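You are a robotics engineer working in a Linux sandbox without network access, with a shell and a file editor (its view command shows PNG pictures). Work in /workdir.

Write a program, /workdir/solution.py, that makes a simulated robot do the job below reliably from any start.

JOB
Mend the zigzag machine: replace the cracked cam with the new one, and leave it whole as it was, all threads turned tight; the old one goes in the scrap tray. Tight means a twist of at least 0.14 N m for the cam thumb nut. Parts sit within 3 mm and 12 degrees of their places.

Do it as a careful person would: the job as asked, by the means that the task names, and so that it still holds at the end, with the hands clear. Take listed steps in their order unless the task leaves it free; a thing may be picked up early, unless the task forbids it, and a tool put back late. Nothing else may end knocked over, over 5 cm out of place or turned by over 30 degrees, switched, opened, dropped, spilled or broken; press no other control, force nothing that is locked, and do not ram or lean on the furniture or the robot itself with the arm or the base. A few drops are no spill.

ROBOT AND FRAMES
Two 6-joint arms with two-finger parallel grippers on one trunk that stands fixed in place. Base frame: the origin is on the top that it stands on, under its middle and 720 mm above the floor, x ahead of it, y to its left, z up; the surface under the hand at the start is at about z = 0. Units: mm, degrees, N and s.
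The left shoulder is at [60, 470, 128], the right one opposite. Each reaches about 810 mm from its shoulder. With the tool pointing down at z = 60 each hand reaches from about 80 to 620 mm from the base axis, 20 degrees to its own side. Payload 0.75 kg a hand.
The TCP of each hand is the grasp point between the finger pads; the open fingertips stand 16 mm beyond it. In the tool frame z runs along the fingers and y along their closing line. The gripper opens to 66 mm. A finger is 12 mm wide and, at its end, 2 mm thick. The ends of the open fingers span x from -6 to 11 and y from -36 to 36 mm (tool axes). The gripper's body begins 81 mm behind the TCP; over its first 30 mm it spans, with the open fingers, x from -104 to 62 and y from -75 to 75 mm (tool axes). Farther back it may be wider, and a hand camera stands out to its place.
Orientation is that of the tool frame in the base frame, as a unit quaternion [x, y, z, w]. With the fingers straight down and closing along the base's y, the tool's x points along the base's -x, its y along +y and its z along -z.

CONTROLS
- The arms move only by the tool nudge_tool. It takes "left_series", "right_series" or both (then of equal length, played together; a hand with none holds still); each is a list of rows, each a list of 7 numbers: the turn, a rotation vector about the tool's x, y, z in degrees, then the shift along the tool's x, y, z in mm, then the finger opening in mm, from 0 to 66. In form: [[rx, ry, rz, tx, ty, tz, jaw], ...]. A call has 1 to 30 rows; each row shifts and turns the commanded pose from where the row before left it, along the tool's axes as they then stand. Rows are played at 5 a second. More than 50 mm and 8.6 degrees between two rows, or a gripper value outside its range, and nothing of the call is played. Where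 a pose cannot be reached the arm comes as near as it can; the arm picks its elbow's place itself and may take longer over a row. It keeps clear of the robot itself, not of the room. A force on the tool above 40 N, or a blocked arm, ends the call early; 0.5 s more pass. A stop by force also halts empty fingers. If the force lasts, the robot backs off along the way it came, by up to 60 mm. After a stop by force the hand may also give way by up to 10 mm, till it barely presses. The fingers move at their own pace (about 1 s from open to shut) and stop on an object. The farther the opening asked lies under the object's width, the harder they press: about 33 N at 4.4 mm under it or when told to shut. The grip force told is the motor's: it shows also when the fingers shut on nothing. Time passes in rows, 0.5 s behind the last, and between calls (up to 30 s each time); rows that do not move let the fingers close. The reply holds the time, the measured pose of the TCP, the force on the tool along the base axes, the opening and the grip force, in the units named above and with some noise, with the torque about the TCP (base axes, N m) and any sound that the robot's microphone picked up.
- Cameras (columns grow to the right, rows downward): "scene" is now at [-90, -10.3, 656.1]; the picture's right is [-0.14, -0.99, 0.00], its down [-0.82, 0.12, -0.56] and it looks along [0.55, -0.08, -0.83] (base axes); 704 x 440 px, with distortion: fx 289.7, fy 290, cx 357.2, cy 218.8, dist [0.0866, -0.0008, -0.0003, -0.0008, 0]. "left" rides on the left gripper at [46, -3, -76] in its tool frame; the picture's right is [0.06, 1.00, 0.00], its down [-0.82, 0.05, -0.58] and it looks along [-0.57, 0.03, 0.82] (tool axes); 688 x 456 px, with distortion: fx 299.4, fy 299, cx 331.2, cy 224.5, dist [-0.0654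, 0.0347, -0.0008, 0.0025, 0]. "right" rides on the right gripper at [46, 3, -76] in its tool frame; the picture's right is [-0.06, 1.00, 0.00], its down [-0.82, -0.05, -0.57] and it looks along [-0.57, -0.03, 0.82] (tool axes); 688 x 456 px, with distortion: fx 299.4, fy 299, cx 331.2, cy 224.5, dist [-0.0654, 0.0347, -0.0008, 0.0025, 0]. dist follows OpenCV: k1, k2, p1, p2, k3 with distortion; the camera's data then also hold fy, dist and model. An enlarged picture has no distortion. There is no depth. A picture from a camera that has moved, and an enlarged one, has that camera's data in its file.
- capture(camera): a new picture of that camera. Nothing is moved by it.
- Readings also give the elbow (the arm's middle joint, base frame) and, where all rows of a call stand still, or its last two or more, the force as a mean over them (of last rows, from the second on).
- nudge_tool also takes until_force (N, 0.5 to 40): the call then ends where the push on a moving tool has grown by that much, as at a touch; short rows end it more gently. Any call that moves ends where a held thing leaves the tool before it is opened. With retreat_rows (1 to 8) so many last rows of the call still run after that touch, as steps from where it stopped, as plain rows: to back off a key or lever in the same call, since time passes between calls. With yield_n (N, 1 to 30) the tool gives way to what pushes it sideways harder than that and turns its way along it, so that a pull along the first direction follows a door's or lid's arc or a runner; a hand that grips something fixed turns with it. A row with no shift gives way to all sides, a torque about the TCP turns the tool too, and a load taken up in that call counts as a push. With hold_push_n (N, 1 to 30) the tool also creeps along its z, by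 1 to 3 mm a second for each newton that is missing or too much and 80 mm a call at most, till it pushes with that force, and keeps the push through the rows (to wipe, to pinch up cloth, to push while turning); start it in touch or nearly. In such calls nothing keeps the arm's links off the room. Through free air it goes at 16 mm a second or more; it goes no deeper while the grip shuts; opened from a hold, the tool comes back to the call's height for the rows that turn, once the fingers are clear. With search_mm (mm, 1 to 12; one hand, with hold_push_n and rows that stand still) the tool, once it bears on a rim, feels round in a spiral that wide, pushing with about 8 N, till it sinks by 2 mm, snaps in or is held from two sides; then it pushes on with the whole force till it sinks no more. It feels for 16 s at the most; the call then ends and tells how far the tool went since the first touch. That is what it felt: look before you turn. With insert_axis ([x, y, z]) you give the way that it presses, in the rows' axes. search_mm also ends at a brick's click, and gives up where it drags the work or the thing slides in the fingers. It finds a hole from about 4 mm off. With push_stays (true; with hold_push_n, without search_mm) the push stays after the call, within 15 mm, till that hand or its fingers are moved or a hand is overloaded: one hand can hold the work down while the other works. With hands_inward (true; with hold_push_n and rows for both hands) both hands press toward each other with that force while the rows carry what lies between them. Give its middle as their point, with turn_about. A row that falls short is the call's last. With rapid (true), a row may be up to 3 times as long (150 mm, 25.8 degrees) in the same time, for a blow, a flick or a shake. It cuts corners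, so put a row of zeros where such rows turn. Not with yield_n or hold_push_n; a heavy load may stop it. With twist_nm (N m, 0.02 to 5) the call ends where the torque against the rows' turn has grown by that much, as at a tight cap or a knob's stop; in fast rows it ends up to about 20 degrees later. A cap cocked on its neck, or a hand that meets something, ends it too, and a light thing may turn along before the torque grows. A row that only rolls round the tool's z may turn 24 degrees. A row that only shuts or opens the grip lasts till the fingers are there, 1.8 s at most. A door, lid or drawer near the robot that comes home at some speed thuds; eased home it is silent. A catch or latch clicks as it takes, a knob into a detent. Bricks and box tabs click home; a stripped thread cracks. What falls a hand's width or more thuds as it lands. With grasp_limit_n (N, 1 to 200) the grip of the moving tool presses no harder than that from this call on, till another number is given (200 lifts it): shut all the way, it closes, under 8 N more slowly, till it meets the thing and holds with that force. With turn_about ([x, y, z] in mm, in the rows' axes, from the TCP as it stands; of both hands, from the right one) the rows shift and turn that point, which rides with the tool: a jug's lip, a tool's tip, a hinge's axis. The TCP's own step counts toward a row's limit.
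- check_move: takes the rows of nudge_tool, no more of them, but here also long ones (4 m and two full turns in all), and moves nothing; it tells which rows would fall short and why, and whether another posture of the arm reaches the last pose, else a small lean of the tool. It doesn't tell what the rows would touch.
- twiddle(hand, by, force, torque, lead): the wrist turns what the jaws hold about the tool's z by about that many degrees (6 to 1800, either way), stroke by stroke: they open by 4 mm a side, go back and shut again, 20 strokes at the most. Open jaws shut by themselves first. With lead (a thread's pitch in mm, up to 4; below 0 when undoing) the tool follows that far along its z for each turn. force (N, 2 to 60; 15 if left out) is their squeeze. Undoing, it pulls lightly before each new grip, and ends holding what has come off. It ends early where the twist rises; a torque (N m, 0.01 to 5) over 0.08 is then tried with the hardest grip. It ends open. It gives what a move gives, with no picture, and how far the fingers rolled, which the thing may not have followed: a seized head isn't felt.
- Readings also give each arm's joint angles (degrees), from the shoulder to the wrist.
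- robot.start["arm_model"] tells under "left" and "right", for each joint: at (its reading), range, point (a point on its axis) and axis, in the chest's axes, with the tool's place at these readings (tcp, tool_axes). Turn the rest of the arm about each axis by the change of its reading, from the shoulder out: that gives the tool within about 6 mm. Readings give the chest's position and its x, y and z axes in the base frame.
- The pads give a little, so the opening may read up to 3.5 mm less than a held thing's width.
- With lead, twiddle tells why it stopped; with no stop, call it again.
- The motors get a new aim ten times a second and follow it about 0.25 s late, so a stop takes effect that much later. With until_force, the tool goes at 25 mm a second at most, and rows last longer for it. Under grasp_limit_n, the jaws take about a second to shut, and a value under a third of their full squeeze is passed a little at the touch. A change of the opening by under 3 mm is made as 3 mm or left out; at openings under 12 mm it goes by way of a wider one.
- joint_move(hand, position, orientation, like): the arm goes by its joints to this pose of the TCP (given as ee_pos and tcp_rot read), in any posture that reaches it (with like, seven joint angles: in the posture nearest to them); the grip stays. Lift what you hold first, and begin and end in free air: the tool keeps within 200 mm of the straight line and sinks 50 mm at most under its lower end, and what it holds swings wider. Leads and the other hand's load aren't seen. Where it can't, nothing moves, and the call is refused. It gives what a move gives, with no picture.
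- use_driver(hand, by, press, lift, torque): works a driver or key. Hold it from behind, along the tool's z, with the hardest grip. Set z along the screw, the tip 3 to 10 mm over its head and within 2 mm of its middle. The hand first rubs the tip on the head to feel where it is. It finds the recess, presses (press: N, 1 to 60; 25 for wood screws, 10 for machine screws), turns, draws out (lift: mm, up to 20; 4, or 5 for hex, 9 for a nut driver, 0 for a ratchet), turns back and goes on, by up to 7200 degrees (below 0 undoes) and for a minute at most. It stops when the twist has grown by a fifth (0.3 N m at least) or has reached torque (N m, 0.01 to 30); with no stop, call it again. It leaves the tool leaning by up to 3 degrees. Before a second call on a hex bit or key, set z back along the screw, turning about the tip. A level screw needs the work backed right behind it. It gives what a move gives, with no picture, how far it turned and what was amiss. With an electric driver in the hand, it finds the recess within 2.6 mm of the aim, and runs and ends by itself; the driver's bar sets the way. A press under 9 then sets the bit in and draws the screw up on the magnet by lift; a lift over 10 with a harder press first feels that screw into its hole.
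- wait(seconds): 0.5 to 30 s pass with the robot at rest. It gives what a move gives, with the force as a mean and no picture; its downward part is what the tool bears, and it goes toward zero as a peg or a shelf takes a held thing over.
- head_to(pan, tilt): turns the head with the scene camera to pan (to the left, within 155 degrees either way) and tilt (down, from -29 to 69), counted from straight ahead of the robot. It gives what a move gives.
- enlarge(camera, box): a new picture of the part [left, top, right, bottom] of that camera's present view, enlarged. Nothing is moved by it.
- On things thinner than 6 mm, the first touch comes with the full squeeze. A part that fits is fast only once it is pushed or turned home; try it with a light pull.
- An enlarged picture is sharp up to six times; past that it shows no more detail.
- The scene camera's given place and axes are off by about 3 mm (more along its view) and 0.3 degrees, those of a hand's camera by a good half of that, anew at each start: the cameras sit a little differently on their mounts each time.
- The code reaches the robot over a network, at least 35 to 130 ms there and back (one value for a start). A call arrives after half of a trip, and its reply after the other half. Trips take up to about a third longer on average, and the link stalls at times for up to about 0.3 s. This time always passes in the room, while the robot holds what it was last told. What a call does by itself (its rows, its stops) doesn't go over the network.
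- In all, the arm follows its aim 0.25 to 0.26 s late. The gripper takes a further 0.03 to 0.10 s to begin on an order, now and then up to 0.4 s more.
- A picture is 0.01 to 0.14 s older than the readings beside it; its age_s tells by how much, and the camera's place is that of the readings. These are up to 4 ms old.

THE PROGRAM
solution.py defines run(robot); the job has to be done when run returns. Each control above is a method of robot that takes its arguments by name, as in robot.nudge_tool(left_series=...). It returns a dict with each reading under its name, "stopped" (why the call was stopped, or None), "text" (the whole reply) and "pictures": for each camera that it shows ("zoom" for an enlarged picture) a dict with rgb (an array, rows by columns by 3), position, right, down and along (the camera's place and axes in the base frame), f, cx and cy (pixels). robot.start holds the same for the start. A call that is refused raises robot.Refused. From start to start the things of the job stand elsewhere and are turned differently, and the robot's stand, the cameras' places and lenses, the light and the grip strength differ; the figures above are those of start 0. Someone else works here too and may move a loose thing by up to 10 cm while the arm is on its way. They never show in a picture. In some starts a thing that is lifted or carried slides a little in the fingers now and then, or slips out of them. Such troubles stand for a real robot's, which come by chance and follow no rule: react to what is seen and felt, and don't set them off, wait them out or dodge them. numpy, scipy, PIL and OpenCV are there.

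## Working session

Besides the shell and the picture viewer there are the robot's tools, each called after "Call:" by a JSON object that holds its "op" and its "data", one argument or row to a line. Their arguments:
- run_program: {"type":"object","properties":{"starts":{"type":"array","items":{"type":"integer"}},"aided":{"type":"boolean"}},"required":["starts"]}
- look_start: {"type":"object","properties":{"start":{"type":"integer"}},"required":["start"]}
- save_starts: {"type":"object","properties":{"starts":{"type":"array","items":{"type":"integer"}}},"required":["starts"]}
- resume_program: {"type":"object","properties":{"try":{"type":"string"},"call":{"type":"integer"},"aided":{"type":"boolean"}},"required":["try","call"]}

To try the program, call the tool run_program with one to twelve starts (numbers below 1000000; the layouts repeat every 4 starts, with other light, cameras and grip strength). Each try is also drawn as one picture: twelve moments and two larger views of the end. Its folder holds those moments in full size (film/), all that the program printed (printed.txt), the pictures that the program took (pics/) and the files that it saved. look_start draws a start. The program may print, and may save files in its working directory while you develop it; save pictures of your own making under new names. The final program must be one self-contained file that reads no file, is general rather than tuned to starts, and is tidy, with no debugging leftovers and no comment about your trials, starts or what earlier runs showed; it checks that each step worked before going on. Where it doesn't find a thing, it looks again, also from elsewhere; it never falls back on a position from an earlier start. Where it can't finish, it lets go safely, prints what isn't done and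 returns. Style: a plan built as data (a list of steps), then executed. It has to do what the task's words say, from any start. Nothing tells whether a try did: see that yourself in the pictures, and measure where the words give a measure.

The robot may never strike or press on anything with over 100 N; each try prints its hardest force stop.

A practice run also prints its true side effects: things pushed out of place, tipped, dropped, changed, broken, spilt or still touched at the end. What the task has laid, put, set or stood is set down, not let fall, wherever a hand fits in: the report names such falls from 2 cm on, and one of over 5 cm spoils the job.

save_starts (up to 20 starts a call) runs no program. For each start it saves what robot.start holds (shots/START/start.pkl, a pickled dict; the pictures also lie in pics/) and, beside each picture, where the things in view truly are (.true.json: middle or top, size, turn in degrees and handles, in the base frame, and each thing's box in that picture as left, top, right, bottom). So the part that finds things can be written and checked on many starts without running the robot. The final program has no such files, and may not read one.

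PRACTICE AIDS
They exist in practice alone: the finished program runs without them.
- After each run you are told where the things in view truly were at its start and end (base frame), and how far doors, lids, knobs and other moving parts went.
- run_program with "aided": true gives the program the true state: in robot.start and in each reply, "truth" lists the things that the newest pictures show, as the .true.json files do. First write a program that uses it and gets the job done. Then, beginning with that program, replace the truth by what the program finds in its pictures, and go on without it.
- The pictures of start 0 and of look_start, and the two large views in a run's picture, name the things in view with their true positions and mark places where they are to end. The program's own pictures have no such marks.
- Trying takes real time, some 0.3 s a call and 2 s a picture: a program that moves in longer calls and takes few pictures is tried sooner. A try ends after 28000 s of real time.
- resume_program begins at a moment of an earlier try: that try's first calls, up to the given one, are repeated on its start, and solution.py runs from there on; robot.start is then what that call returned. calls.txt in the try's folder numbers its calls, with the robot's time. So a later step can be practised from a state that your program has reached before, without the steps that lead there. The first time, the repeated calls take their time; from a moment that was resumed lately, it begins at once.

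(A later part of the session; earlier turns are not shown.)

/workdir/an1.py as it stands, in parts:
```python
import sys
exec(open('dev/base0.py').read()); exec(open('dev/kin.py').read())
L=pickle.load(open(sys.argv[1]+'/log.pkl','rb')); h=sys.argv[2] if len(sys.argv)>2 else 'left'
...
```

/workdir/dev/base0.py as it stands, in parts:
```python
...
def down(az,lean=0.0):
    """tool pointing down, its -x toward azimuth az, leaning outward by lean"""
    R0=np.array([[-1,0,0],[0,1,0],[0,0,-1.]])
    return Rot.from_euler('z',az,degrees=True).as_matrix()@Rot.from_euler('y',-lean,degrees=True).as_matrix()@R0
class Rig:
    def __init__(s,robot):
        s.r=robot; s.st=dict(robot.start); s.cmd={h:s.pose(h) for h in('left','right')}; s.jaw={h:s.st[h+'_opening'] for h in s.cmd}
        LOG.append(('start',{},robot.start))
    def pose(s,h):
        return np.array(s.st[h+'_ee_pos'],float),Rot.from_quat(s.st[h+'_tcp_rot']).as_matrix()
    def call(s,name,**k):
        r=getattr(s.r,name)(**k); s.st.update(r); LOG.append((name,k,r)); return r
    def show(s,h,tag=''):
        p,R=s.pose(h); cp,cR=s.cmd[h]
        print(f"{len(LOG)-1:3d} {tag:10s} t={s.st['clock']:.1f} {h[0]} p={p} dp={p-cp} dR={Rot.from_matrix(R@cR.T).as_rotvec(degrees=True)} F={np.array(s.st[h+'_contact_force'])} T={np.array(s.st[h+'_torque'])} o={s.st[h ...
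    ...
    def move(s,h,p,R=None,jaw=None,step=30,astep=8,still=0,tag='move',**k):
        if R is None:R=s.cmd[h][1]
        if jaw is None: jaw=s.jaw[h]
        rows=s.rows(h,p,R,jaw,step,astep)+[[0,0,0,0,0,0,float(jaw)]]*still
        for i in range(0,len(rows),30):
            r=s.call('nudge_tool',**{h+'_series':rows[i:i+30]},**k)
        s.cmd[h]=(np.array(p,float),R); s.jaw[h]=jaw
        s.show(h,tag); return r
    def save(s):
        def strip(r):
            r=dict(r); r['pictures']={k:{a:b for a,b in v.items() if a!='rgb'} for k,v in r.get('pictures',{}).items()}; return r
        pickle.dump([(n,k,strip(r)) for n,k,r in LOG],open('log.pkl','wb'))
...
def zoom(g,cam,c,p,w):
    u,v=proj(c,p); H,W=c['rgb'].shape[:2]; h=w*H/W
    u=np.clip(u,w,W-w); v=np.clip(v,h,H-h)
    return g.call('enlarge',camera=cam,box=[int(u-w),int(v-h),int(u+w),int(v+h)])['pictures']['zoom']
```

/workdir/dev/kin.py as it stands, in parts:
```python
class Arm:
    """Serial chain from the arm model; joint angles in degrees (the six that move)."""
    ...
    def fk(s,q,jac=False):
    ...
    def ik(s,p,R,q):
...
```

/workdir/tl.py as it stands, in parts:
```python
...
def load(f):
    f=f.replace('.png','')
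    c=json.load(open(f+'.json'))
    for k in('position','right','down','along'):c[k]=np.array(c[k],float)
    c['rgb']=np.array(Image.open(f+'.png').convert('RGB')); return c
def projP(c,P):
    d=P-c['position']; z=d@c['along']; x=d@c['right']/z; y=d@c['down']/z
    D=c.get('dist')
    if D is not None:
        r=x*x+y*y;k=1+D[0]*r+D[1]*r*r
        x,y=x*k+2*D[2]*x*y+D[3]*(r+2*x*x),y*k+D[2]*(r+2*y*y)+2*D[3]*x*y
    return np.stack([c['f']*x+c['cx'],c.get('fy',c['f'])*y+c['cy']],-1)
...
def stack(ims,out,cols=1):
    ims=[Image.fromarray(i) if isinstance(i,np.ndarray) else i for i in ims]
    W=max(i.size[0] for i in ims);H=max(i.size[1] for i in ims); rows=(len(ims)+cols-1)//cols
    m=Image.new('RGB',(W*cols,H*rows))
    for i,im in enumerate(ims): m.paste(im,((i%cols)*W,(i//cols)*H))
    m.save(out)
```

View /workdir/pics/m.png

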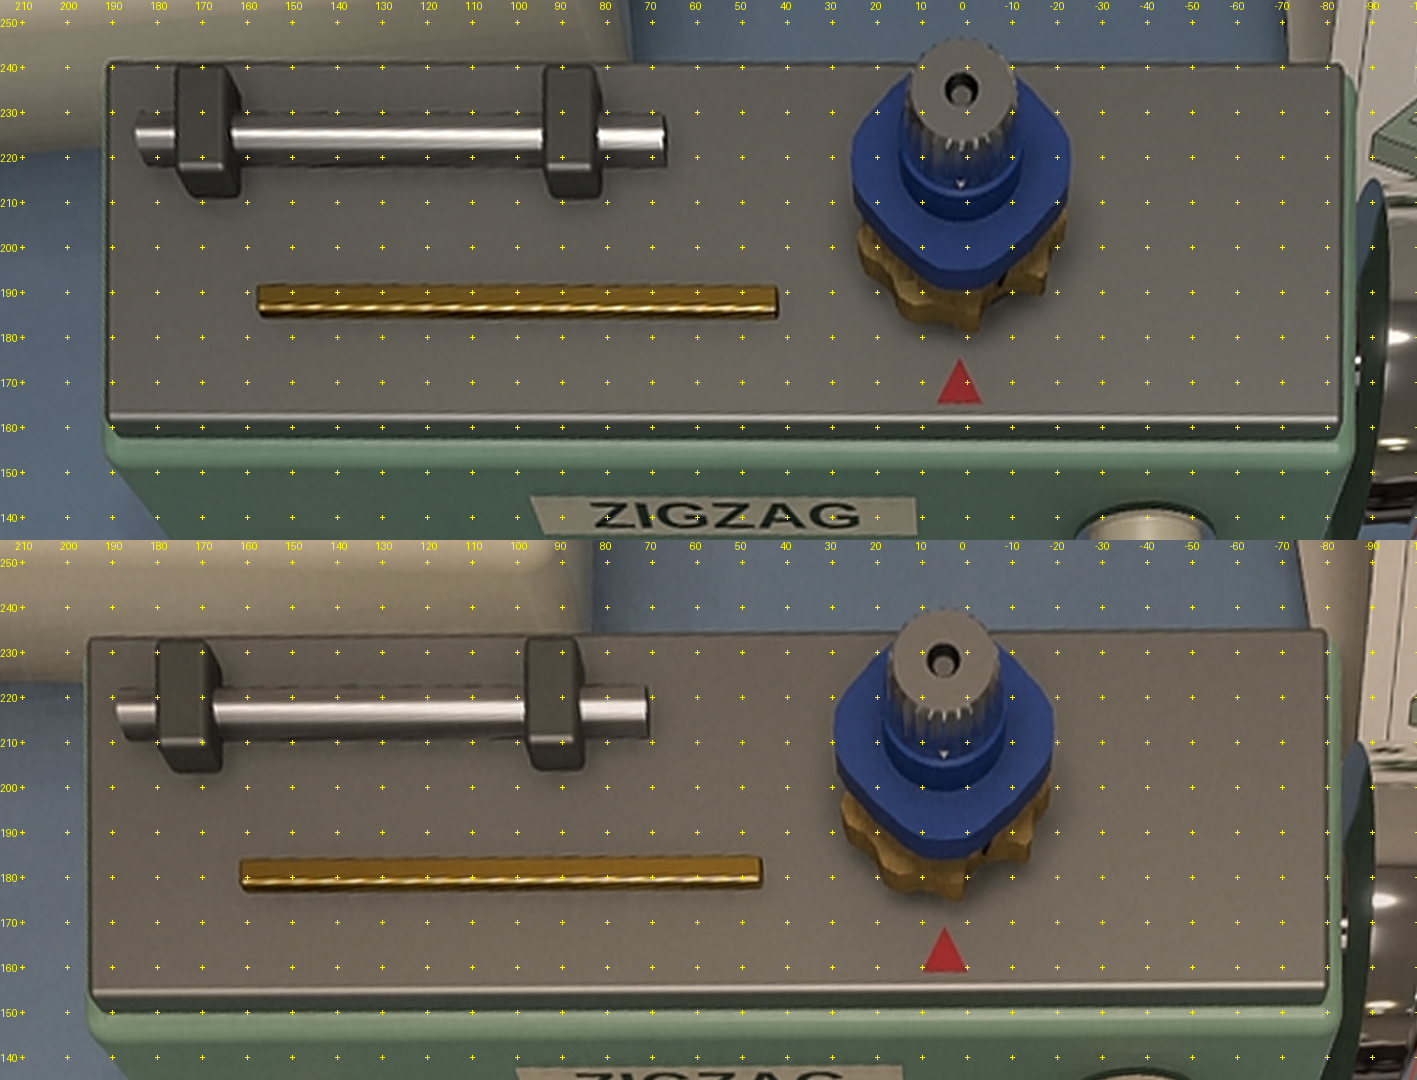

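```bash
cd /workdir; cat > ba.py <<'EOF'
from tl import *
from scipy.optimize import least_squares
from scipy import ndimage as ndi
def rect(x0,x1,y0,y1): return np.array([[x0,y0],[x1,y0],[x1,y1],[x0,y1]],float)
def circ(r,n=36): a=np.arange(n)*2*np.pi/n; return r*np.stack([np.cos(a),np.sin(a)],1)
def prism(poly,z0,z1,eye,ns,top=False):
    P=[];T=[];N=[]
    for i in range(len(poly)):
        a,b=poly[i],poly[(i+1)%len(poly)]; t=(b-a)/np.linalg.norm(b-a); n=np.array([t[1],-t[0]])
        k=ns[i%len(ns)]
        z=z0 if ((eye[:2]-a)@n>0 and not top) else z1
        for s in (np.arange(k)+.5)/k*(0.8 if k<6 else .96)+(0.1 if k<6 else .02):
            P.append([*(a+(b-a)*s),z]);T.append([*t,0]);N.append([*n,0])
    return np.array(P),np.array(T),np.array(N)
P0=dict(dx0=-40,dx1=40,dy0=-85,dy1=190,dz=195,bx0=-19,bx1=-14,by0=41,by1=156,bz=199,tx0=-35.5,tx1=-25.5,tw=5,hr=3.3,hubr=12)
def model(p,eye):
    out=[]
    out.append(('deck',prism(rect(p['dx0'],p['dx1'],p['dy0'],p['dy1']),p['dz'],p['dz'],eye,[16,50])))
    out.append(('brass',prism(rect(p['bx0'],p['bx1'],p['by0'],p['by1']),196,p['bz'],eye,[3,24])))
    out.append(('red',prism(np.array([[p['tx0'],-p['tw']],[p['tx1'],0],[p['tx0'],p['tw']]]),196.1,196.1,eye,[4])))
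    out.append(('hole',prism(circ(p['hr'],16),245,245,eye,[1])))
    P=np.vstack([o[1][0] for o in out]);T=np.vstack([o[1][1] for o in out]);N=np.vstack([o[1][2] for o in out])
    K=np.concatenate([[o[0]]*len(o[1][0]) for o in out]); return P,T,N,K
W={'brass':[.6,.3,-.9],'red':[1,-.5,-.5],'hole':[-.33,-.33,-.33]}
def campose(c,x):
    R=np.array([c['right'],c['down'],c['along']]); u,_,v=np.linalg.svd(R);R=u@v
    R=R@Rot.from_rotvec(x[3:],degrees=True).as_matrix().T
    d=dict(c); d.update(position=c['position']-[195,5,0]+x[:3],right=R[0],down=R[1],along=R[2]); return d
def hidden(P,eye):
    h=np.zeros(len(P),bool)
    for r,z0,z1 in((25,200,226),(14,226,246)):
        for z in np.linspace(z0,z1,8):
            s=(z-P[:,2])/(eye[2]-P[:,2]); q=P+(eye-P)*s[:,None]
            h|=(np.hypot(q[:,0],q[:,1])<r)&(P[:,2]<200)
    for z in(196,205,213):
        s=(z-P[:,2])/(eye[2]-P[:,2]); q=P+(eye-P)*s[:,None]
        h|=(q[:,0]>5)&(q[:,0]<34)&(q[:,1]>60)&(q[:,1]<183)&(P[:,2]<200)
    return h
def search(c,P,T,N,K,rng):
    img=c['f32']; uv=projP(c,P); t=projP(c,P+.1*T)-uv; t/=np.linalg.norm(t,axis=1)[:,None]
    n=np.stack([t[:,1],-t[:,0]],1); n*=np.sign(((projP(c,P+.1*N)-uv)*n).sum(1))[:,None]
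    s=np.arange(-rng-2,rng+2.01,.5)
    prof=0
    for o in(-1,0,1):
        q=(uv+o*t)[:,None]+n[:,None]*s[None,:,None]
        prof=prof+cv2.remap(img,q[...,0].astype('f4'),q[...,1].astype('f4'),cv2.INTER_LINEAR,borderMode=cv2.BORDER_REPLICATE)/3
    g=-ndi.gaussian_filter1d(prof,1.6,axis=1,order=1)*2
    sc=np.zeros(g.shape[:2])
    for k in set(K):
        m=K==k
        if k in W: sc[m]=g[m]@W[k]
        else:
            ch=g[m]-g[m].mean(-1,keepdims=True); sc[m]=np.sqrt(9*(ch**2).sum(-1)+.5*g[m].mean(-1)**2)
    pk=(sc[:,1:-1]>=sc[:,2:])&(sc[:,1:-1]>sc[:,:-2])
    w=np.where(pk,sc[:,1:-1]*np.exp(-.5*(s[1:-1]/rng)**2),0); w[:,:3]=0;w[:,-3:]=0
    i=w.argmax(1)+1; r=np.arange(len(P)); a,b,cc=sc[r,i-1],sc[r,i],sc[r,i+1]
    off=s[i]+.25*(a-cc)/np.minimum(a-2*b+cc,-1e-6)
    H,Wd=img.shape[:2]
    ok=(w.max(1)>2)&(uv[:,0]>rng)&(uv[:,0]<Wd-rng)&(uv[:,1]>rng)&(uv[:,1]<H-rng)&((P-c['position'])@c['along']>10)&~hidden(P,c['position'])
    ok&=(prof.max(-1).min(1)>c['dark'])|(K=='hole')
    return ok,uv+n*off[:,None],n
def coarse(c):
    I=c['f32']; s=I.sum(-1)+30
    blue=((I[...,2]-I[...,0])/s>.27)&((I[...,2]-I[...,1])/s>.17)
    lab,n=ndi.label(ndi.binary_opening(blue,iterations=2)); 
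    k=np.argmax(np.bincount(lab.ravel())[1:])+1
    h=cv2.convexHull(np.argwhere(lab==k)[:,::-1].astype('f4')); M=cv2.moments(h); b=np.array([M['m10'],M['m01']])/M['m00']
    x=np.zeros(6); pr=projP(campose(c,x),np.array([[0,0,222.],[-32.2,0,196]]))
    red=((I[...,0]-I[...,1])/s>.2)&((I[...,1]-I[...,2])/s<.06); lab,n=ndi.label(red); best=None
    for k in range(1,n+1):
        q=np.argwhere(lab==k)[:,::-1]
        if len(q)<12: continue
        d=np.linalg.norm(q.mean(0)-(pr[1]-pr[0]+b))
        if best is None or d<best[0]: best=(d,q.mean(0))
    def f(x):
        pr=projP(campose(c,x),np.array([[0,0,222.],[-32.2,0,196]]))
        return np.r_[(pr[0]-b)/2,(pr[1]-best[1])/.7 if best and best[0]<25 else [0,0],x[:3]/8,x[3:]/3]
    return least_squares(f,x).x
def fit(c,p,x=None,rngs=(14,10,7,5,3,3)):
    if x is None:x=coarse(c)
    for rng in rngs:
        d=campose(c,x);P,T,N,K=model(p,d['position']); ok,q,n=search(d,P,T,N,K,rng)
        f=lambda x:np.r_[((projP(campose(c,x),P[ok])-q[ok])*n[ok]).sum(1),x[:3]/30,x[3:]/10]
        r=least_squares(f,x,loss='cauchy',f_scale=rng/4); x=r.x
    return x,(ok,q,n,K,d['position']),r.fun[:-6]
def prep(f):
    c=load(f); c['f32']=c['rgb'].astype('f4'); c['dark']=38 if c['position'][2]<500 else 0; c['name']=f; return c
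def draw(c,p,x,m,s=2):
    im=cv2.resize(c['rgb'],None,fx=s,fy=s,interpolation=cv2.INTER_CUBIC); d=campose(c,x); P=model(p,d['position'])[0]
    for u,o,q in zip(projP(d,P),m[0],m[1]):
        cv2.circle(im,tuple(int(v) for v in (u+.5)*s),1,(0,255,0) if o else (255,0,255),-1)
    return im
if __name__=='__main__':
    cs=[]
    for run in('006_start0','006_start1'):
        fs=sorted(glob.glob(f'runs/{run}/pics/*zoom.png'))
        for f in fs[1:4]+fs[5:14]+fs[15:24]: cs.append(prep(f))
    p=dict(P0); xs=[];ms=[];keep=[]
    for c in cs:
        try: x,m,r=fit(c,p)
        except Exception as e: print(c['name'],e); continue
        keep.append(c);xs.append(x);ms.append(m); print(c['name'][5:],x,len(r),np.round(np.median(abs(r)),2))
    pickle.dump(([c['name'] for c in keep],xs),open('ba0.pkl','wb'))
    stack([draw(keep[i],p,xs[i],ms[i],1) for i in(0,3,5,11,12,15)],'pics/m.png',2)
EOF
python3 ba.py
```

```text
006_start0/pics/026_zoom.png [-5.43  2.42 -1.31 -0.    0.06  0.22] 161 0.27
006_start0/pics/027_zoom.png [-4.25 -8.68  7.63  1.1   0.65  0.78] 92 0.29
runs/006_start0/pics/028_zoom.png attempt to get argmax of an empty sequence
006_start0/pics/031_zoom.png [  4.08 -23.79   2.73   3.11   6.51   0.69] 163 0.34
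006_start0/pics/033_zoom.png [-8.71  3.15  0.41 -1.53  2.31  0.62] 121 0.25
006_start0/pics/035_zoom.png [  1.01 -43.41  17.47  15.33   5.36   3.95] 73 0.52
006_start0/pics/038_zoom.png [  0.58 -38.03  20.39  13.49   4.78   1.91] 69 0.59
006_start0/pics/040_zoom.png [-30.4    2.23 -15.68  -2.12  -6.73  -0.27] 84 0.31
006_start0/pics/042_zoom.png [-17.29 -18.61   1.97   5.72  -1.65  -0.54] 63 0.29
006_start0/pics/044_zoom.png [-12.67   5.63  -2.46  -2.17   0.17   0.46] 66 0.17
006_start0/pics/047_zoom.png [-32.81  -7.17 -21.02  -1.56  -7.56   0.48] 95 0.35
006_start0/pics/049_zoom.png [ 0.22 -0.63  8.27  0.86  6.41  3.32] 74 0.28
006_start0/pics/057_zoom.png [-4.59  1.72 -9.43  2.49 -0.26  2.92] 196 0.48
006_start0/pics/060_zoom.png [-9.18  2.48 -8.88  2.28 -1.58  2.8 ] 171 0.43
006_start0/pics/062_zoom.png [-1.31  4.43 -5.87  1.71  0.32  3.37] 152 0.7
006_start0/pics/064_zoom.png [-16.     4.18 -12.32   2.46  -5.44   3.01] 134 0.42
006_start0/pics/066_zoom.png [-16.73  21.87  -9.22   0.24  -4.27   2.71] 124 0.33
006_start0/pics/068_zoom.png [10.98 21.26 -4.97  0.07  4.35  4.27] 107 1.02
006_start0/pics/071_zoom.png [ 3.46 17.39 -3.25  1.65  2.06  2.92] 66 0.1
006_start0/pics/073_zoom.png [-0.62  4.4  -4.07  1.59  1.24  2.91] 184 0.48
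006_start0/pics/075_zoom.png [-9.45 14.36 -5.09 -0.69 -3.72  2.69] 97 0.26
006_start1/pics/027_zoom.png [-0.44  1.61 -3.49 -0.02 -0.18 -0.3 ] 160 0.23
006_start1/pics/028_zoom.png [ 1.94 -9.18  4.76  1.06  0.48  0.25] 85 0.28
runs/006_start1/pics/029_zoom.png attempt to get argmax of an empty sequence
006_start1/pics/032_zoom.png [-0.65  3.87 -1.    0.15  0.72  2.28] 192 0.43
006_start1/pics/034_zoom.png [-34.79 -10.85 -26.48   0.24 -12.03   2.27] 91 0.27
006_start1/pics/037_zoom.png [ -1.62 -38.48  16.7   14.85  -0.5    1.77] 58 0.52
006_start1/pics/039_zoom.png [  7.72 -37.62  19.4   14.71   2.3    1.35] 59 0.69
006_start1/pics/041_zoom.png [ -4.71 -17.27 -14.69   5.27  -3.03  -1.63] 77 1.04
006_start1/pics/043_zoom.png [  2.24 -26.7   -1.28   7.62   0.53   0.38] 63 0.35
006_start1/pics/046_zoom.png [  7.84 -54.58  27.65  19.06   1.96   1.5 ] 53 0.44
006_start1/pics/048_zoom.png [ 3.63 -3.79  2.02  2.33  1.85  2.85] 139 0.29
006_start1/pics/050_zoom.png [ -9.42  -2.29 -11.32   0.11  -3.89   2.2 ] 52 0.23
006_start1/pics/059_zoom.png [-3.72 -4.75  1.14  1.07  1.02 -2.07] 182 0.25
006_start1/pics/061_zoom.png [-8.33 -4.81 -0.27  1.22 -0.54 -2.07] 196 0.23
006_start1/pics/063_zoom.png [16.77  9.52 33.65 -5.89  3.49  7.17] 76 0.68
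006_start1/pics/065_zoom.png [18.11 10.8  29.24 -5.56  3.7   8.57] 73 1.01
006_start1/pics/067_zoom.png [ 4.61 13.92  5.56 -2.31 -0.7  10.35] 72 0.95
006_start1/pics/070_zoom.png [15.33 15.89 23.13 -5.33  0.81 10.01] 58 0.83
006_start1/pics/072_zoom.png [-19.59   1.66  -6.16   0.3   -4.91  -2.07] 108 0.2
006_start1/pics/074_zoom.png [-9.17 -4.41 -0.04  1.3  -1.1  -2.11] 175 0.28
006_start1/pics/077_zoom.png [-14.49   2.35  -2.    -0.68  -3.09  -1.94] 99 0.32
```

View /workdir/pics/m.png

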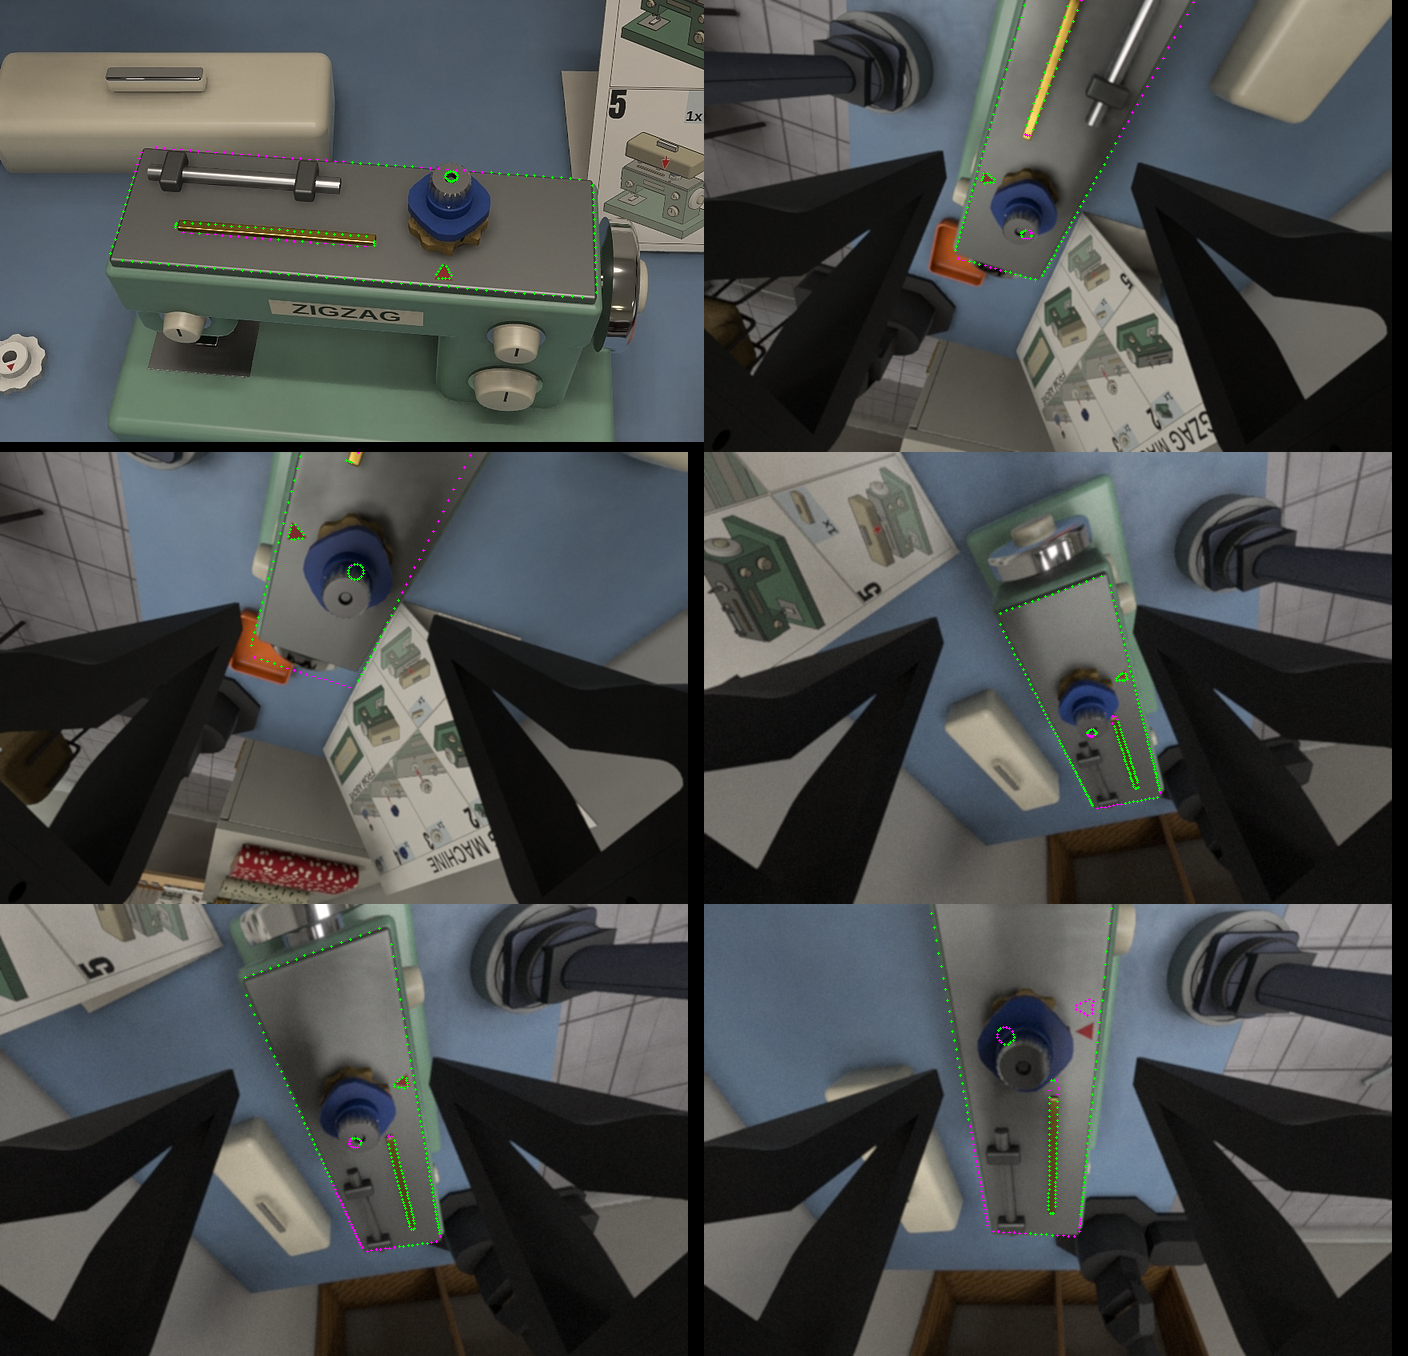

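```bash
cd /workdir; cat > ba2.py <<'EOF'
import ba
from ba import *
ba.W['deck']=[1,-.6,-.4]
def coarse2(c,p):
    x=coarse(c); I=c['f32']; s=I.sum(-1)+30
    d=campose(c,x)
    ring=lambda r:projP(d,np.c_[circ(r,24),np.full(24,245.)])
    o,i,o2=ring(4.6),ring(2.6),ring(7)
    R=int(np.ptp(o[:,0])*1.6)
    du,dv=np.meshgrid(np.arange(-R,R+1),np.arange(-R,R+1))
    L=I.mean(-1)
    sm=lambda A,q:cv2.remap(A,(q[:,0]+du.reshape(-1,1)).astype('f4'),(q[:,1]+dv.reshape(-1,1)).astype('f4'),cv2.INTER_LINEAR)
    sc=np.sort(np.log((sm(L,o)+5)/(sm(L,i)+5)),1)[:,:18].mean(1)-np.abs(sm(I[...,2]-I[...,0],o2)).mean(1)/60
    k=sc.argmax(); hole=o.mean(0)+[du.ravel()[k],dv.ravel()[k]]
    pts=[[0,0,245.]];uv=[hole]
    def blobs(m):
        lab,n=ndi.label(m); return [q for q in (np.argwhere(lab==k)[:,::-1] for k in range(1,n+1)) if len(q)>12]
    T=np.array([[(2*p['tx0']+p['tx1'])/3,0,196]]); t=projP(d,T)[0]
    b=blobs(((I[...,0]-I[...,1])/s>.2)&((I[...,1]-I[...,2])/s<.06)); b=min(b,key=lambda q:np.linalg.norm(q.mean(0)-t))
    if np.linalg.norm(b.mean(0)-t)<15: pts.append(T[0]);uv.append(b.mean(0))
    return np.array(pts),np.array(uv),x
def fit2(c,p):
    pts,uv,x=coarse2(c,p)
    pf=lambda x:(projP(campose(c,x),pts)-uv).ravel()
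    x=least_squares(lambda x:np.r_[pf(x),x[:3]/8,x[3:]/3],x).x
    for rng in (16,12,8,6,4,3,3):
        d=campose(c,x);P,T,N,K=model(p,d['position']); ok,q,n=search(d,P,T,N,K,rng)
        if rng>4: ok&=(K=='deck')|(K=='brass')
        def f(x):
            r=((projP(campose(c,x),P[ok])-q[ok])*n[ok]).sum(1); s=rng/4
            return np.r_[np.sign(r)*s*np.sqrt(np.log1p((r/s)**2)),pf(x)*(3 if rng>4 else 1),x[:3]/15,x[3:]/5]
        r=least_squares(f,x); x=r.x
    return x,(ok,q,n,K,d['position']),r.fun[:ok.sum()]
if __name__=='__main__':
    cs=[]
    for run in('006_start0','006_start1'):
        fs=sorted(glob.glob(f'runs/{run}/pics/*zoom.png'))
        for f in fs[1:3]+fs[5:14]+fs[15:24]: cs.append(prep(f))
    p=dict(P0); xs=[];ms=[];keep=[]
    for c in cs:
        try: x,m,r=fit2(c,p)
        except Exception as e: print(c['name'],e); continue
        keep.append(c);xs.append(x);ms.append(m)
    names=[k for k in p if k not in('hubr',)]
    from scipy.sparse import lil_matrix
    for it in range(3):
        nn=[m[0].sum() for m in ms]
        def F(v):
            pp=dict(p); pp.update(zip(names,v[:len(names)])); out=[]
            for i,(c,m) in enumerate(zip(keep,ms)):
                x=v[len(names)+6*i:][:6]; P=model(pp,m[4])[0]
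                out.append(((projP(campose(c,x),P[m[0]])-m[1][m[0]])*m[2][m[0]]).sum(1)*np.where(m[3][m[0]]=='deck',.6,1))
            out.append((v[:len(names)]-[P0[k] for k in names])/np.array([.01 if k in('dy1',) else 2 for k in names]))
            return np.concatenate(out)
        S=lil_matrix((sum(nn)+len(names),len(names)+6*len(keep))); S[:,:len(names)]=1; o=0
        for i,n in enumerate(nn): S[o:o+n,len(names)+6*i:len(names)+6*i+6]=1; o+=n
        v=np.r_[[p[k] for k in names],np.concatenate(xs)]
        from scipy.optimize._numdiff import approx_derivative
        for k in range(6):
            r=F(v); J=approx_derivative(F,v,sparsity=S,method='2-point').toarray(); w=1/(1+(r/.5)**2); w[-len(names):]=1
            v=v-np.linalg.solve(J.T@(J*w[:,None])+1e-3*np.eye(len(v)),J.T@(w*r))
        p.update(zip(names,v[:len(names)])); xs=list(v[len(names):].reshape(-1,6))
        print({k:round(float(v),2) for k,v in p.items()},np.median(abs(r)))
        for i,c in enumerate(keep):
            xs[i],ms[i],r=fit2(c,p)
            if it==2: print(c['name'][5:],xs[i],len(r),np.round(np.median(abs(r)),2))
    pickle.dump(([c['name'] for c in keep],xs,p),open('ba0.pkl','wb'))
    stack([draw(keep[i],p,xs[i],ms[i],1) for i in(2,4,6,11,13,15)],'pics/m.png',2)
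EOF
time python3 ba2.py
```

```text
{'dx0': -39.21, 'dx1': 41.98, 'dy0': -85.61, 'dy1': 190.0, 'dz': 194.8, 'bx0': -16.69, 'bx1': -11.72, 'by0': 40.64, 'by1': 154.11, 'bz': 199.62, 'tx0': -35.12, 'tx1': -24.93, 'tw': 4.83, 'hr': 3.37, 'hubr': 12.0} 0.12389044928411871
{'dx0': -39.15, 'dx1': 42.11, 'dy0': -85.6, 'dy1': 190.0, 'dz': 194.8, 'bx0': -16.56, 'bx1': -11.62, 'by0': 40.63, 'by1': 154.09, 'bz': 199.63, 'tx0': -35.07, 'tx1': -24.97, 'tw': 4.86, 'hr': 3.37, 'hubr': 12.0} 0.11941440320726823
{'dx0': -39.12, 'dx1': 42.12, 'dy0': -85.59, 'dy1': 190.0, 'dz': 194.82, 'bx0': -16.53, 'bx1': -11.59, 'by0': 40.63, 'by1': 154.09, 'bz': 199.65, 'tx0': -35.04, 'tx1': -24.97, 'tw': 4.86, 'hr': 3.37, 'hubr': 12.0} 0.1200929989384451
006_start0/pics/026_zoom.png [-10.3    3.4   -3.42  -0.12  -0.63   0.14] 179 0.17
006_start0/pics/027_zoom.png [-9.26 -0.15 -1.6   0.21 -0.45  0.37] 83 0.28
006_start0/pics/031_zoom.png [-1.62  7.44  4.71 -2.34  4.34  0.29] 186 0.14
006_start0/pics/033_zoom.png [ 0.92  7.56  6.28 -1.72  4.55  0.26] 142 0.14
006_start0/pics/035_zoom.png [ 0.78  7.38  6.73 -1.6   4.69  0.48] 77 0.15
006_start0/pics/038_zoom.png [ 1.    7.16  6.84 -1.63  4.75  0.49] 76 0.16
006_start0/pics/040_zoom.png [ 3.85  7.79  5.86 -1.32  4.29 -0.6 ] 100 0.17
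006_start0/pics/042_zoom.png [ 0.5   9.45  6.09 -2.15  4.42  0.32] 76 0.15
006_start0/pics/044_zoom.png [ 1.12  6.94  8.04 -1.67  4.74  0.62] 88 0.16
006_start0/pics/047_zoom.png [ 1.69  7.05  6.31 -1.62  4.48  0.42] 139 0.12
006_start0/pics/049_zoom.png [-0.07  6.05  6.63 -1.6   5.21  1.3 ] 56 0.13
006_start0/pics/057_zoom.png [-23.21 -13.15 -57.03  13.56  -6.6    2.38] 128 0.31
006_start0/pics/060_zoom.png [-5.    3.71 -4.26  1.57 -0.76  2.73] 197 0.18
006_start0/pics/062_zoom.png [-4.69  4.11 -3.68  1.31 -1.05  2.7 ] 171 0.16
006_start0/pics/064_zoom.png [-4.62  4.41 -3.48  1.39 -1.21  2.7 ] 171 0.18
006_start0/pics/066_zoom.png [-5.01  4.22 -3.61  1.55 -1.09  2.89] 173 0.17
006_start0/pics/068_zoom.png [-5.94  5.02 -2.21  1.53 -1.38  2.59] 131 0.14
006_start0/pics/071_zoom.png [-4.55  3.41 -3.86  1.11 -1.17  2.96] 106 0.22
006_start0/pics/073_zoom.png [-4.89  3.84 -3.91  1.54 -0.74  2.74] 202 0.19
006_start0/pics/075_zoom.png [-4.41  4.68 -2.23  1.1  -1.89  2.42] 133 0.15
006_start1/pics/027_zoom.png [-5.47  2.24 -5.39 -0.11 -0.88 -0.35] 180 0.21
006_start1/pics/028_zoom.png [-3.52 -1.01 -4.27  0.24 -0.67 -0.2 ] 91 0.23
006_start1/pics/032_zoom.png [-1.28  1.45  2.18  0.86 -0.17  1.97] 183 0.17
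006_start1/pics/034_zoom.png [-0.24  1.65  2.92  1.02 -0.15  2.  ] 142 0.12
006_start1/pics/037_zoom.png [0.39 2.48 1.75 0.83 0.24 1.96] 69 0.12
006_start1/pics/039_zoom.png [0.3  2.5  1.71 0.79 0.22 2.03] 69 0.13
006_start1/pics/041_zoom.png [ 0.27  2.62  2.87  0.89 -0.32  1.73] 103 0.18
006_start1/pics/043_zoom.png [ 0.05  4.8   2.96  0.66 -0.03  1.84] 83 0.19
006_start1/pics/046_zoom.png [0.37 1.75 1.85 0.55 0.09 2.2 ] 65 0.12
006_start1/pics/048_zoom.png [ 0.1   1.54  2.81  1.06 -0.05  2.  ] 137 0.13
006_start1/pics/050_zoom.png [0.94 2.44 1.09 0.86 0.82 1.91] 57 0.12
006_start1/pics/059_zoom.png [-19.37   7.98 -38.58   5.39  -3.2   -3.34] 88 0.46
006_start1/pics/061_zoom.png [-4.86 -3.41  5.19  0.34 -0.11 -2.08] 193 0.16
006_start1/pics/063_zoom.png [-4.11 -4.09  4.33  0.4   0.39 -2.04] 161 0.12
006_start1/pics/065_zoom.png [-4.05 -3.74  4.24  0.45  0.39 -2.08] 160 0.14
006_start1/pics/067_zoom.png [-3.63 -4.03  5.31  0.2  -0.23 -1.89] 177 0.17
006_start1/pics/070_zoom.png [-2.41 -5.07  5.51  0.03  0.17 -2.08] 139 0.13
006_start1/pics/072_zoom.png [-5.38 -1.89  3.97  0.63  0.15 -2.09] 133 0.15
006_start1/pics/074_zoom.png [-4.25 -2.92  4.93  0.45 -0.15 -2.12] 199 0.15
006_start1/pics/077_zoom.png [-4.37 -4.5   3.34  0.6   0.88 -2.03] 128 0.11
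real	0m37.399s
user	0m39.071s
sys	0m0.404s
```

```bash
cd /workdir; python3 - <<'EOF'
s=open('dev/base0.py').read()
s=s.replace("LOG=[]","LOG=[]\nimport builtins\n_f=open('log.txt','w')\ndef print(*a): builtins.print(*a,file=_f,flush=True)")
s=s.replace("s.st[h+'_opening'] for h in s.cmd","min(66,s.st[h+'_opening']) for h in s.cmd")
open('dev/base0.py','w').write(s)
EOF
cat > dev/t4.py <<'EOF'
def run(robot):
    g=Rig(robot); h='left'
    arm=Arm(robot.start['arm_model'][h],np.array([0,0,128.]))
    def q_read():
        q=np.array(g.st[h+'_joint angles'])[arm.idx]
        p,R=g.pose(h); pp,RR,J=arm.fk(q,True)
        e=np.r_[(p-pp)/.08,Rot.from_matrix(R@RR.T).as_rotvec(degrees=True)/.04]
        A=np.vstack([J/np.array([.08]*3+[.04]*3)[:,None],np.eye(6)/.03])
        return q+np.linalg.lstsq(A,np.r_[e,np.zeros(6)],rcond=None)[0]
    try:
        g.move('left',[220,300,340],down(-45,10))
        p,R=np.array([195,15,320.]),down(-74,15)
        r=g.call('joint_move',hand=h,position=list(p),orientation=list(Rot.from_matrix(R).as_quat())); g.cmd[h]=(p,R); g.show(h); print(r['text'])
        qc=arm.ik(p,R,q_read())
        print('err',q_read()-qc)
        for t in(1,2,5,10,20):
            g.call('wait',seconds=t); print('wait',t,q_read()-qc,g.st[h+'_ee_pos'],g.st[h+'_contact_force'])
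        sg=np.array([1,-1,1,1,1,1.])
        for d in [.3]*6+[-.3]*10+[.3]*8+[-1.5,1.5,-2,.1,.1,.1,2,.1,.1,.1,.1,-.1]:
            qc=qc+d*sg; p,R=arm.fk(qc); q0=q_read()
            rows=g.rows(h,p,R,66); g.call('nudge_tool',left_series=rows+[[0,0,0,0,0,0,66]]); g.cmd[h]=(p,R)
            print('%5.2f'%d,'dq',(q_read()-q0)*sg,'err',(q_read()-qc)*sg)
        for t in(1,2,5,10,20):
            g.call('wait',seconds=t); print('wait',t,(q_read()-qc)*sg,g.st[h+'_ee_pos'],g.st[h+'_contact_force'])
    finally: g.save()
EOF
cat dev/base0.py dev/kin.py dev/t4.py > solution.py
```

```text
(no output)
```

Call:
{"op": "run_program", "data": {
  "starts": [2]
}}

```text
start 2: the program ran to its end; ended at 124 s after 48 calls; force stops 0; side effects: none; picture: runs/007_start2/film.png
truly, at the start (base frame, mm): new cam middle [165.0, 320.0, 8.0], turned -65.0 degrees; top cover middle [195.0, 57.0, 230.0], turned -90.0 degrees; scrap tray top [145.0, -260.0, 4.0], turned -90.0 degrees; leaflet middle [464.0, -315.0, 133.0], turned -74.0 degrees; fabric bolt middle [360.0, -800.0, 203.0], turned -91.0 degrees; scrap tray middle [145.0, -260.0, 13.0], turned -90.0 degrees
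truly, at the end (base frame, mm): new cam middle [165.0, 320.0, 8.0], turned -65.0 degrees; top cover middle [195.0, 57.0, 230.0], turned -90.0 degrees; scrap tray top [145.0, -260.0, 4.0], turned -90.0 degrees; zigzag machine middle [195.0, 55.0, 122.0], turned -90.0 degrees; leaflet middle [464.0, -315.0, 133.0], turned -74.0 degrees; fabric bolt middle [360.0, -800.0, 203.0], turned -91.0 degrees; scrap tray middle [145.0, -260.0, 13.0], turned -90.0 degrees
```

```bash
cd /workdir; d=$(ls -d runs/* | tail -1); grep -v "^right\|^chest\|^head" $d/log.txt | cut -c1-200
```

```text
  1 move       t=2.0 l p=[218.2 303.1 337.9] dp=[-1.8  3.1 -2.1] dR=[ 0.79 -0.01 -0.  ] F=[-0.9  2.9 -2.4] T=[ 0.07  0.09 -0.11] o=66.1 g=0.2 stop=None pics=[]
  2            t=3.7 l p=[196.2  15.5 310.6] dp=[ 1.2  0.5 -9.4] dR=[1.62 0.58 0.36] F=[-3.7 13.8 -9.4] T=[-0.09 -0.04  0.07] o=66.1 g=0.0 stop=None pics=[]
clock: 3.7
left_ee_pos: [196.2, 15.5, 310.6]
left_tcp_rot: [0.595, 0.795, -0.07, 0.092]
left_contact_force: [-3.7, 13.8, -9.4]
left_torque: [-0.09, -0.04, 0.07]
left_opening: 66.1
left_grasp_force: 0.0
left_joint angles: [73.2, 18.1, 0.0, 50.4, 0.1, 98.3, -0.3]
left_elbow: [102.9, 326.9, 395.1]
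err [-0.15  0.69  0.59 -0.01  0.45  0.27]
wait 1 [-0.13  0.72  0.43 -0.03  0.45  0.28] [196.2, 15.2, 311.1] [-2.6, 12.6, -7.7]
wait 2 [-0.12  0.76  0.33 -0.02  0.45  0.22] [196.2, 14.8, 311.4] [-2.5, 9.8, -6.8]
wait 5 [-0.1   0.81  0.21 -0.03  0.45  0.22] [196.1, 14.5, 311.7] [-2.3, 7.7, -5.9]
wait 10 [-0.1   0.91 -0.   -0.    0.53  0.23] [196.1, 14.1, 312.0] [-1.5, 4.9, -2.8]
wait 20 [-0.02  1.   -0.03 -0.08  0.53  0.19] [195.9, 13.6, 311.5] [-0.7, 2.2, -1.1]
 0.30 dq [ 0.25 -0.01  0.49  0.26 -0.21  0.09] err [-0.07 -1.31  0.16 -0.12  0.02 -0.02]
 0.30 dq [0.19 0.17 0.66 0.17 0.13 0.3 ] err [-0.18 -1.44  0.52 -0.25 -0.15 -0.03]
 0.30 dq [ 0.3   0.05 -0.02  0.3   0.52  0.11] err [-0.19 -1.69  0.2  -0.25  0.07 -0.22]
 0.30 dq [0.39 0.36 0.31 0.39 0.28 0.5 ] err [-0.1  -1.63  0.21 -0.16  0.04 -0.02]
 0.30 dq [0.18 0.29 0.39 0.21 0.28 0.24] err [-0.22 -1.64  0.3  -0.25  0.02 -0.08]
 0.30 dq [0.41 0.59 0.71 0.28 0.21 0.15] err [-0.11 -1.35  0.71 -0.27 -0.06 -0.23]
-0.30 dq [ 0.01  0.01 -0.    0.   -0.52  0.03] err [ 0.2  -1.04  1.01  0.03 -0.28  0.1 ]
-0.30 dq [-0.2   0.01 -0.3  -0.44 -0.18 -0.2 ] err [ 0.31 -0.73  1.01 -0.11 -0.16  0.2 ]
-0.30 dq [-0.29 -0.15 -0.73 -0.05  0.3  -0.12] err [ 0.32 -0.58  0.58  0.14  0.45  0.39]
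-0.30 dq [-0.32 -0.56 -0.67 -0.38 -0.01 -0.49] err [ 0.3  -0.84  0.21  0.06  0.74  0.19]
-0.30 dq [-0.11 -0.   -0.01 -0.52 -0.79 -0.12] err [ 0.49 -0.54  0.5  -0.16  0.25  0.37]
-0.30 dq [-0.58 -0.34 -0.24 -0.   -0.23 -0.41] err [ 0.21 -0.59  0.56  0.14  0.32  0.26]
-0.30 dq [-0.2  -0.22 -0.17 -0.4  -0.09 -0.49] err [ 0.31 -0.51  0.69  0.03  0.53  0.07]
-0.30 dq [-0.33 -0.1  -0.06 -0.31 -0.95 -0.15] err [ 0.27 -0.31  0.93  0.03 -0.12  0.22]
-0.30 dq [-0.56 -0.34 -0.18 -0.03 -0.01 -0.3 ] err [ 0.01 -0.35  1.04  0.3   0.17  0.22]
-0.30 dq [-0.13 -0.52 -0.54 -0.38 -0.15 -0.31] err [ 0.18 -0.57  0.8   0.22  0.32  0.21]
 0.30 dq [ 0.   -0.05 -0.12 -0.16 -0.08 -0.01] err [-0.12 -0.92  0.38 -0.24 -0.06 -0.1 ]
 0.30 dq [0.3  0.02 0.11 0.28 0.49 0.39] err [-0.12 -1.2   0.19 -0.25  0.13 -0.01]
 0.30 dq [ 0.27 -0.01  0.2   0.29  0.19  0.28] err [-0.15 -1.51  0.09 -0.27  0.02 -0.04]
 0.30 dq [0.26 0.1  0.3  0.33 0.41 0.22] err [-0.19 -1.71  0.1  -0.23  0.13 -0.11]
 0.30 dq [0.2  0.46 0.43 0.3  0.51 0.2 ] err [-0.29 -1.55  0.23 -0.23  0.34 -0.22]
 0.30 dq [ 0.27  0.29  0.36  0.26 -0.03  0.13] err [-0.32 -1.55  0.28 -0.27  0.02 -0.39]
 0.30 dq [0.44 0.13 0.09 0.11 0.38 0.58] err [-0.18 -1.72  0.07 -0.46  0.1  -0.11]
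 0.30 dq [0.04 0.51 0.7  0.89 0.22 0.2 ] err [-0.43 -1.51  0.47  0.13  0.02 -0.22]
-1.50 dq [-0.68 -0.11 -0.36 -1.67 -1.68 -0.88] err [ 0.39 -0.12  1.61 -0.04 -0.16  0.41]
 1.50 dq [0.96 0.25 0.53 1.3  1.25 0.98] err [-0.15 -1.38  0.63 -0.25 -0.41 -0.11]
-2.00 dq [-1.7  -0.93 -1.32 -1.63 -1.56 -1.47] err [ 0.15 -0.31  1.31  0.13  0.03  0.41]
 0.10 dq [ 0.01 -0.01 -0.03 -0.1  -0.   -0.01] err [ 0.06 -0.41  1.18 -0.07 -0.08  0.31]
 0.10 dq [-0.01  0.02  0.03  0.04 -0.18 -0.02] err [-0.05 -0.49  1.11 -0.13 -0.36  0.19]
 0.10 dq [ 0.03 -0.04 -0.2   0.17  0.68  0.01] err [-0.12 -0.63  0.81 -0.06  0.22  0.1 ]
 2.00 dq [2.21 0.89 1.2  1.6  1.91 1.73] err [ 0.09 -1.74  0.01 -0.46  0.13 -0.17]
 0.10 dq [-0.01  0.32  0.34  0.31 -0.03 -0.03] err [-0.01 -1.52  0.25 -0.25 -0.   -0.3 ]
 0.10 dq [0.   0.07 0.18 0.11 0.26 0.1 ] err [-0.11 -1.54  0.33 -0.25  0.16 -0.3 ]
 0.10 dq [-0.    0.06 -0.03  0.22  0.01  0.02] err [-0.21 -1.59  0.2  -0.13  0.07 -0.38]
 0.10 dq [ 0.03  0.04  0.1   0.   -0.04  0.08] err [-0.28 -1.64  0.2  -0.22 -0.07 -0.4 ]
-0.10 dq [-0.02  0.06  0.08  0.09 -0.09 -0.02] err [-0.2  -1.49  0.38 -0.03 -0.06 -0.33]
wait 1 [-0.2  -1.45  0.42 -0.03 -0.06 -0.33] [173.7, 19.8, 309.0] [3.8, -13.5, 8.3]
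wait 2 [-0.18 -1.42  0.48 -0.06 -0.06 -0.32] [173.6, 19.9, 309.0] [3.2, -11.9, 6.7]
wait 5 [-0.16 -1.33  0.58 -0.05 -0.09 -0.31] [173.4, 20.2, 309.2] [2.7, -9.8, 6.2]
wait 10 [-0.14 -1.15  0.7  -0.04 -0.07 -0.31] [173.0, 20.9, 309.9] [2.3, -5.8, 3.2]
wait 20 [-0.1  -0.94  0.83 -0.06 -0.16 -0.23] [172.5, 21.5, 310.9] [1.6, -3.3, 1.1]
```

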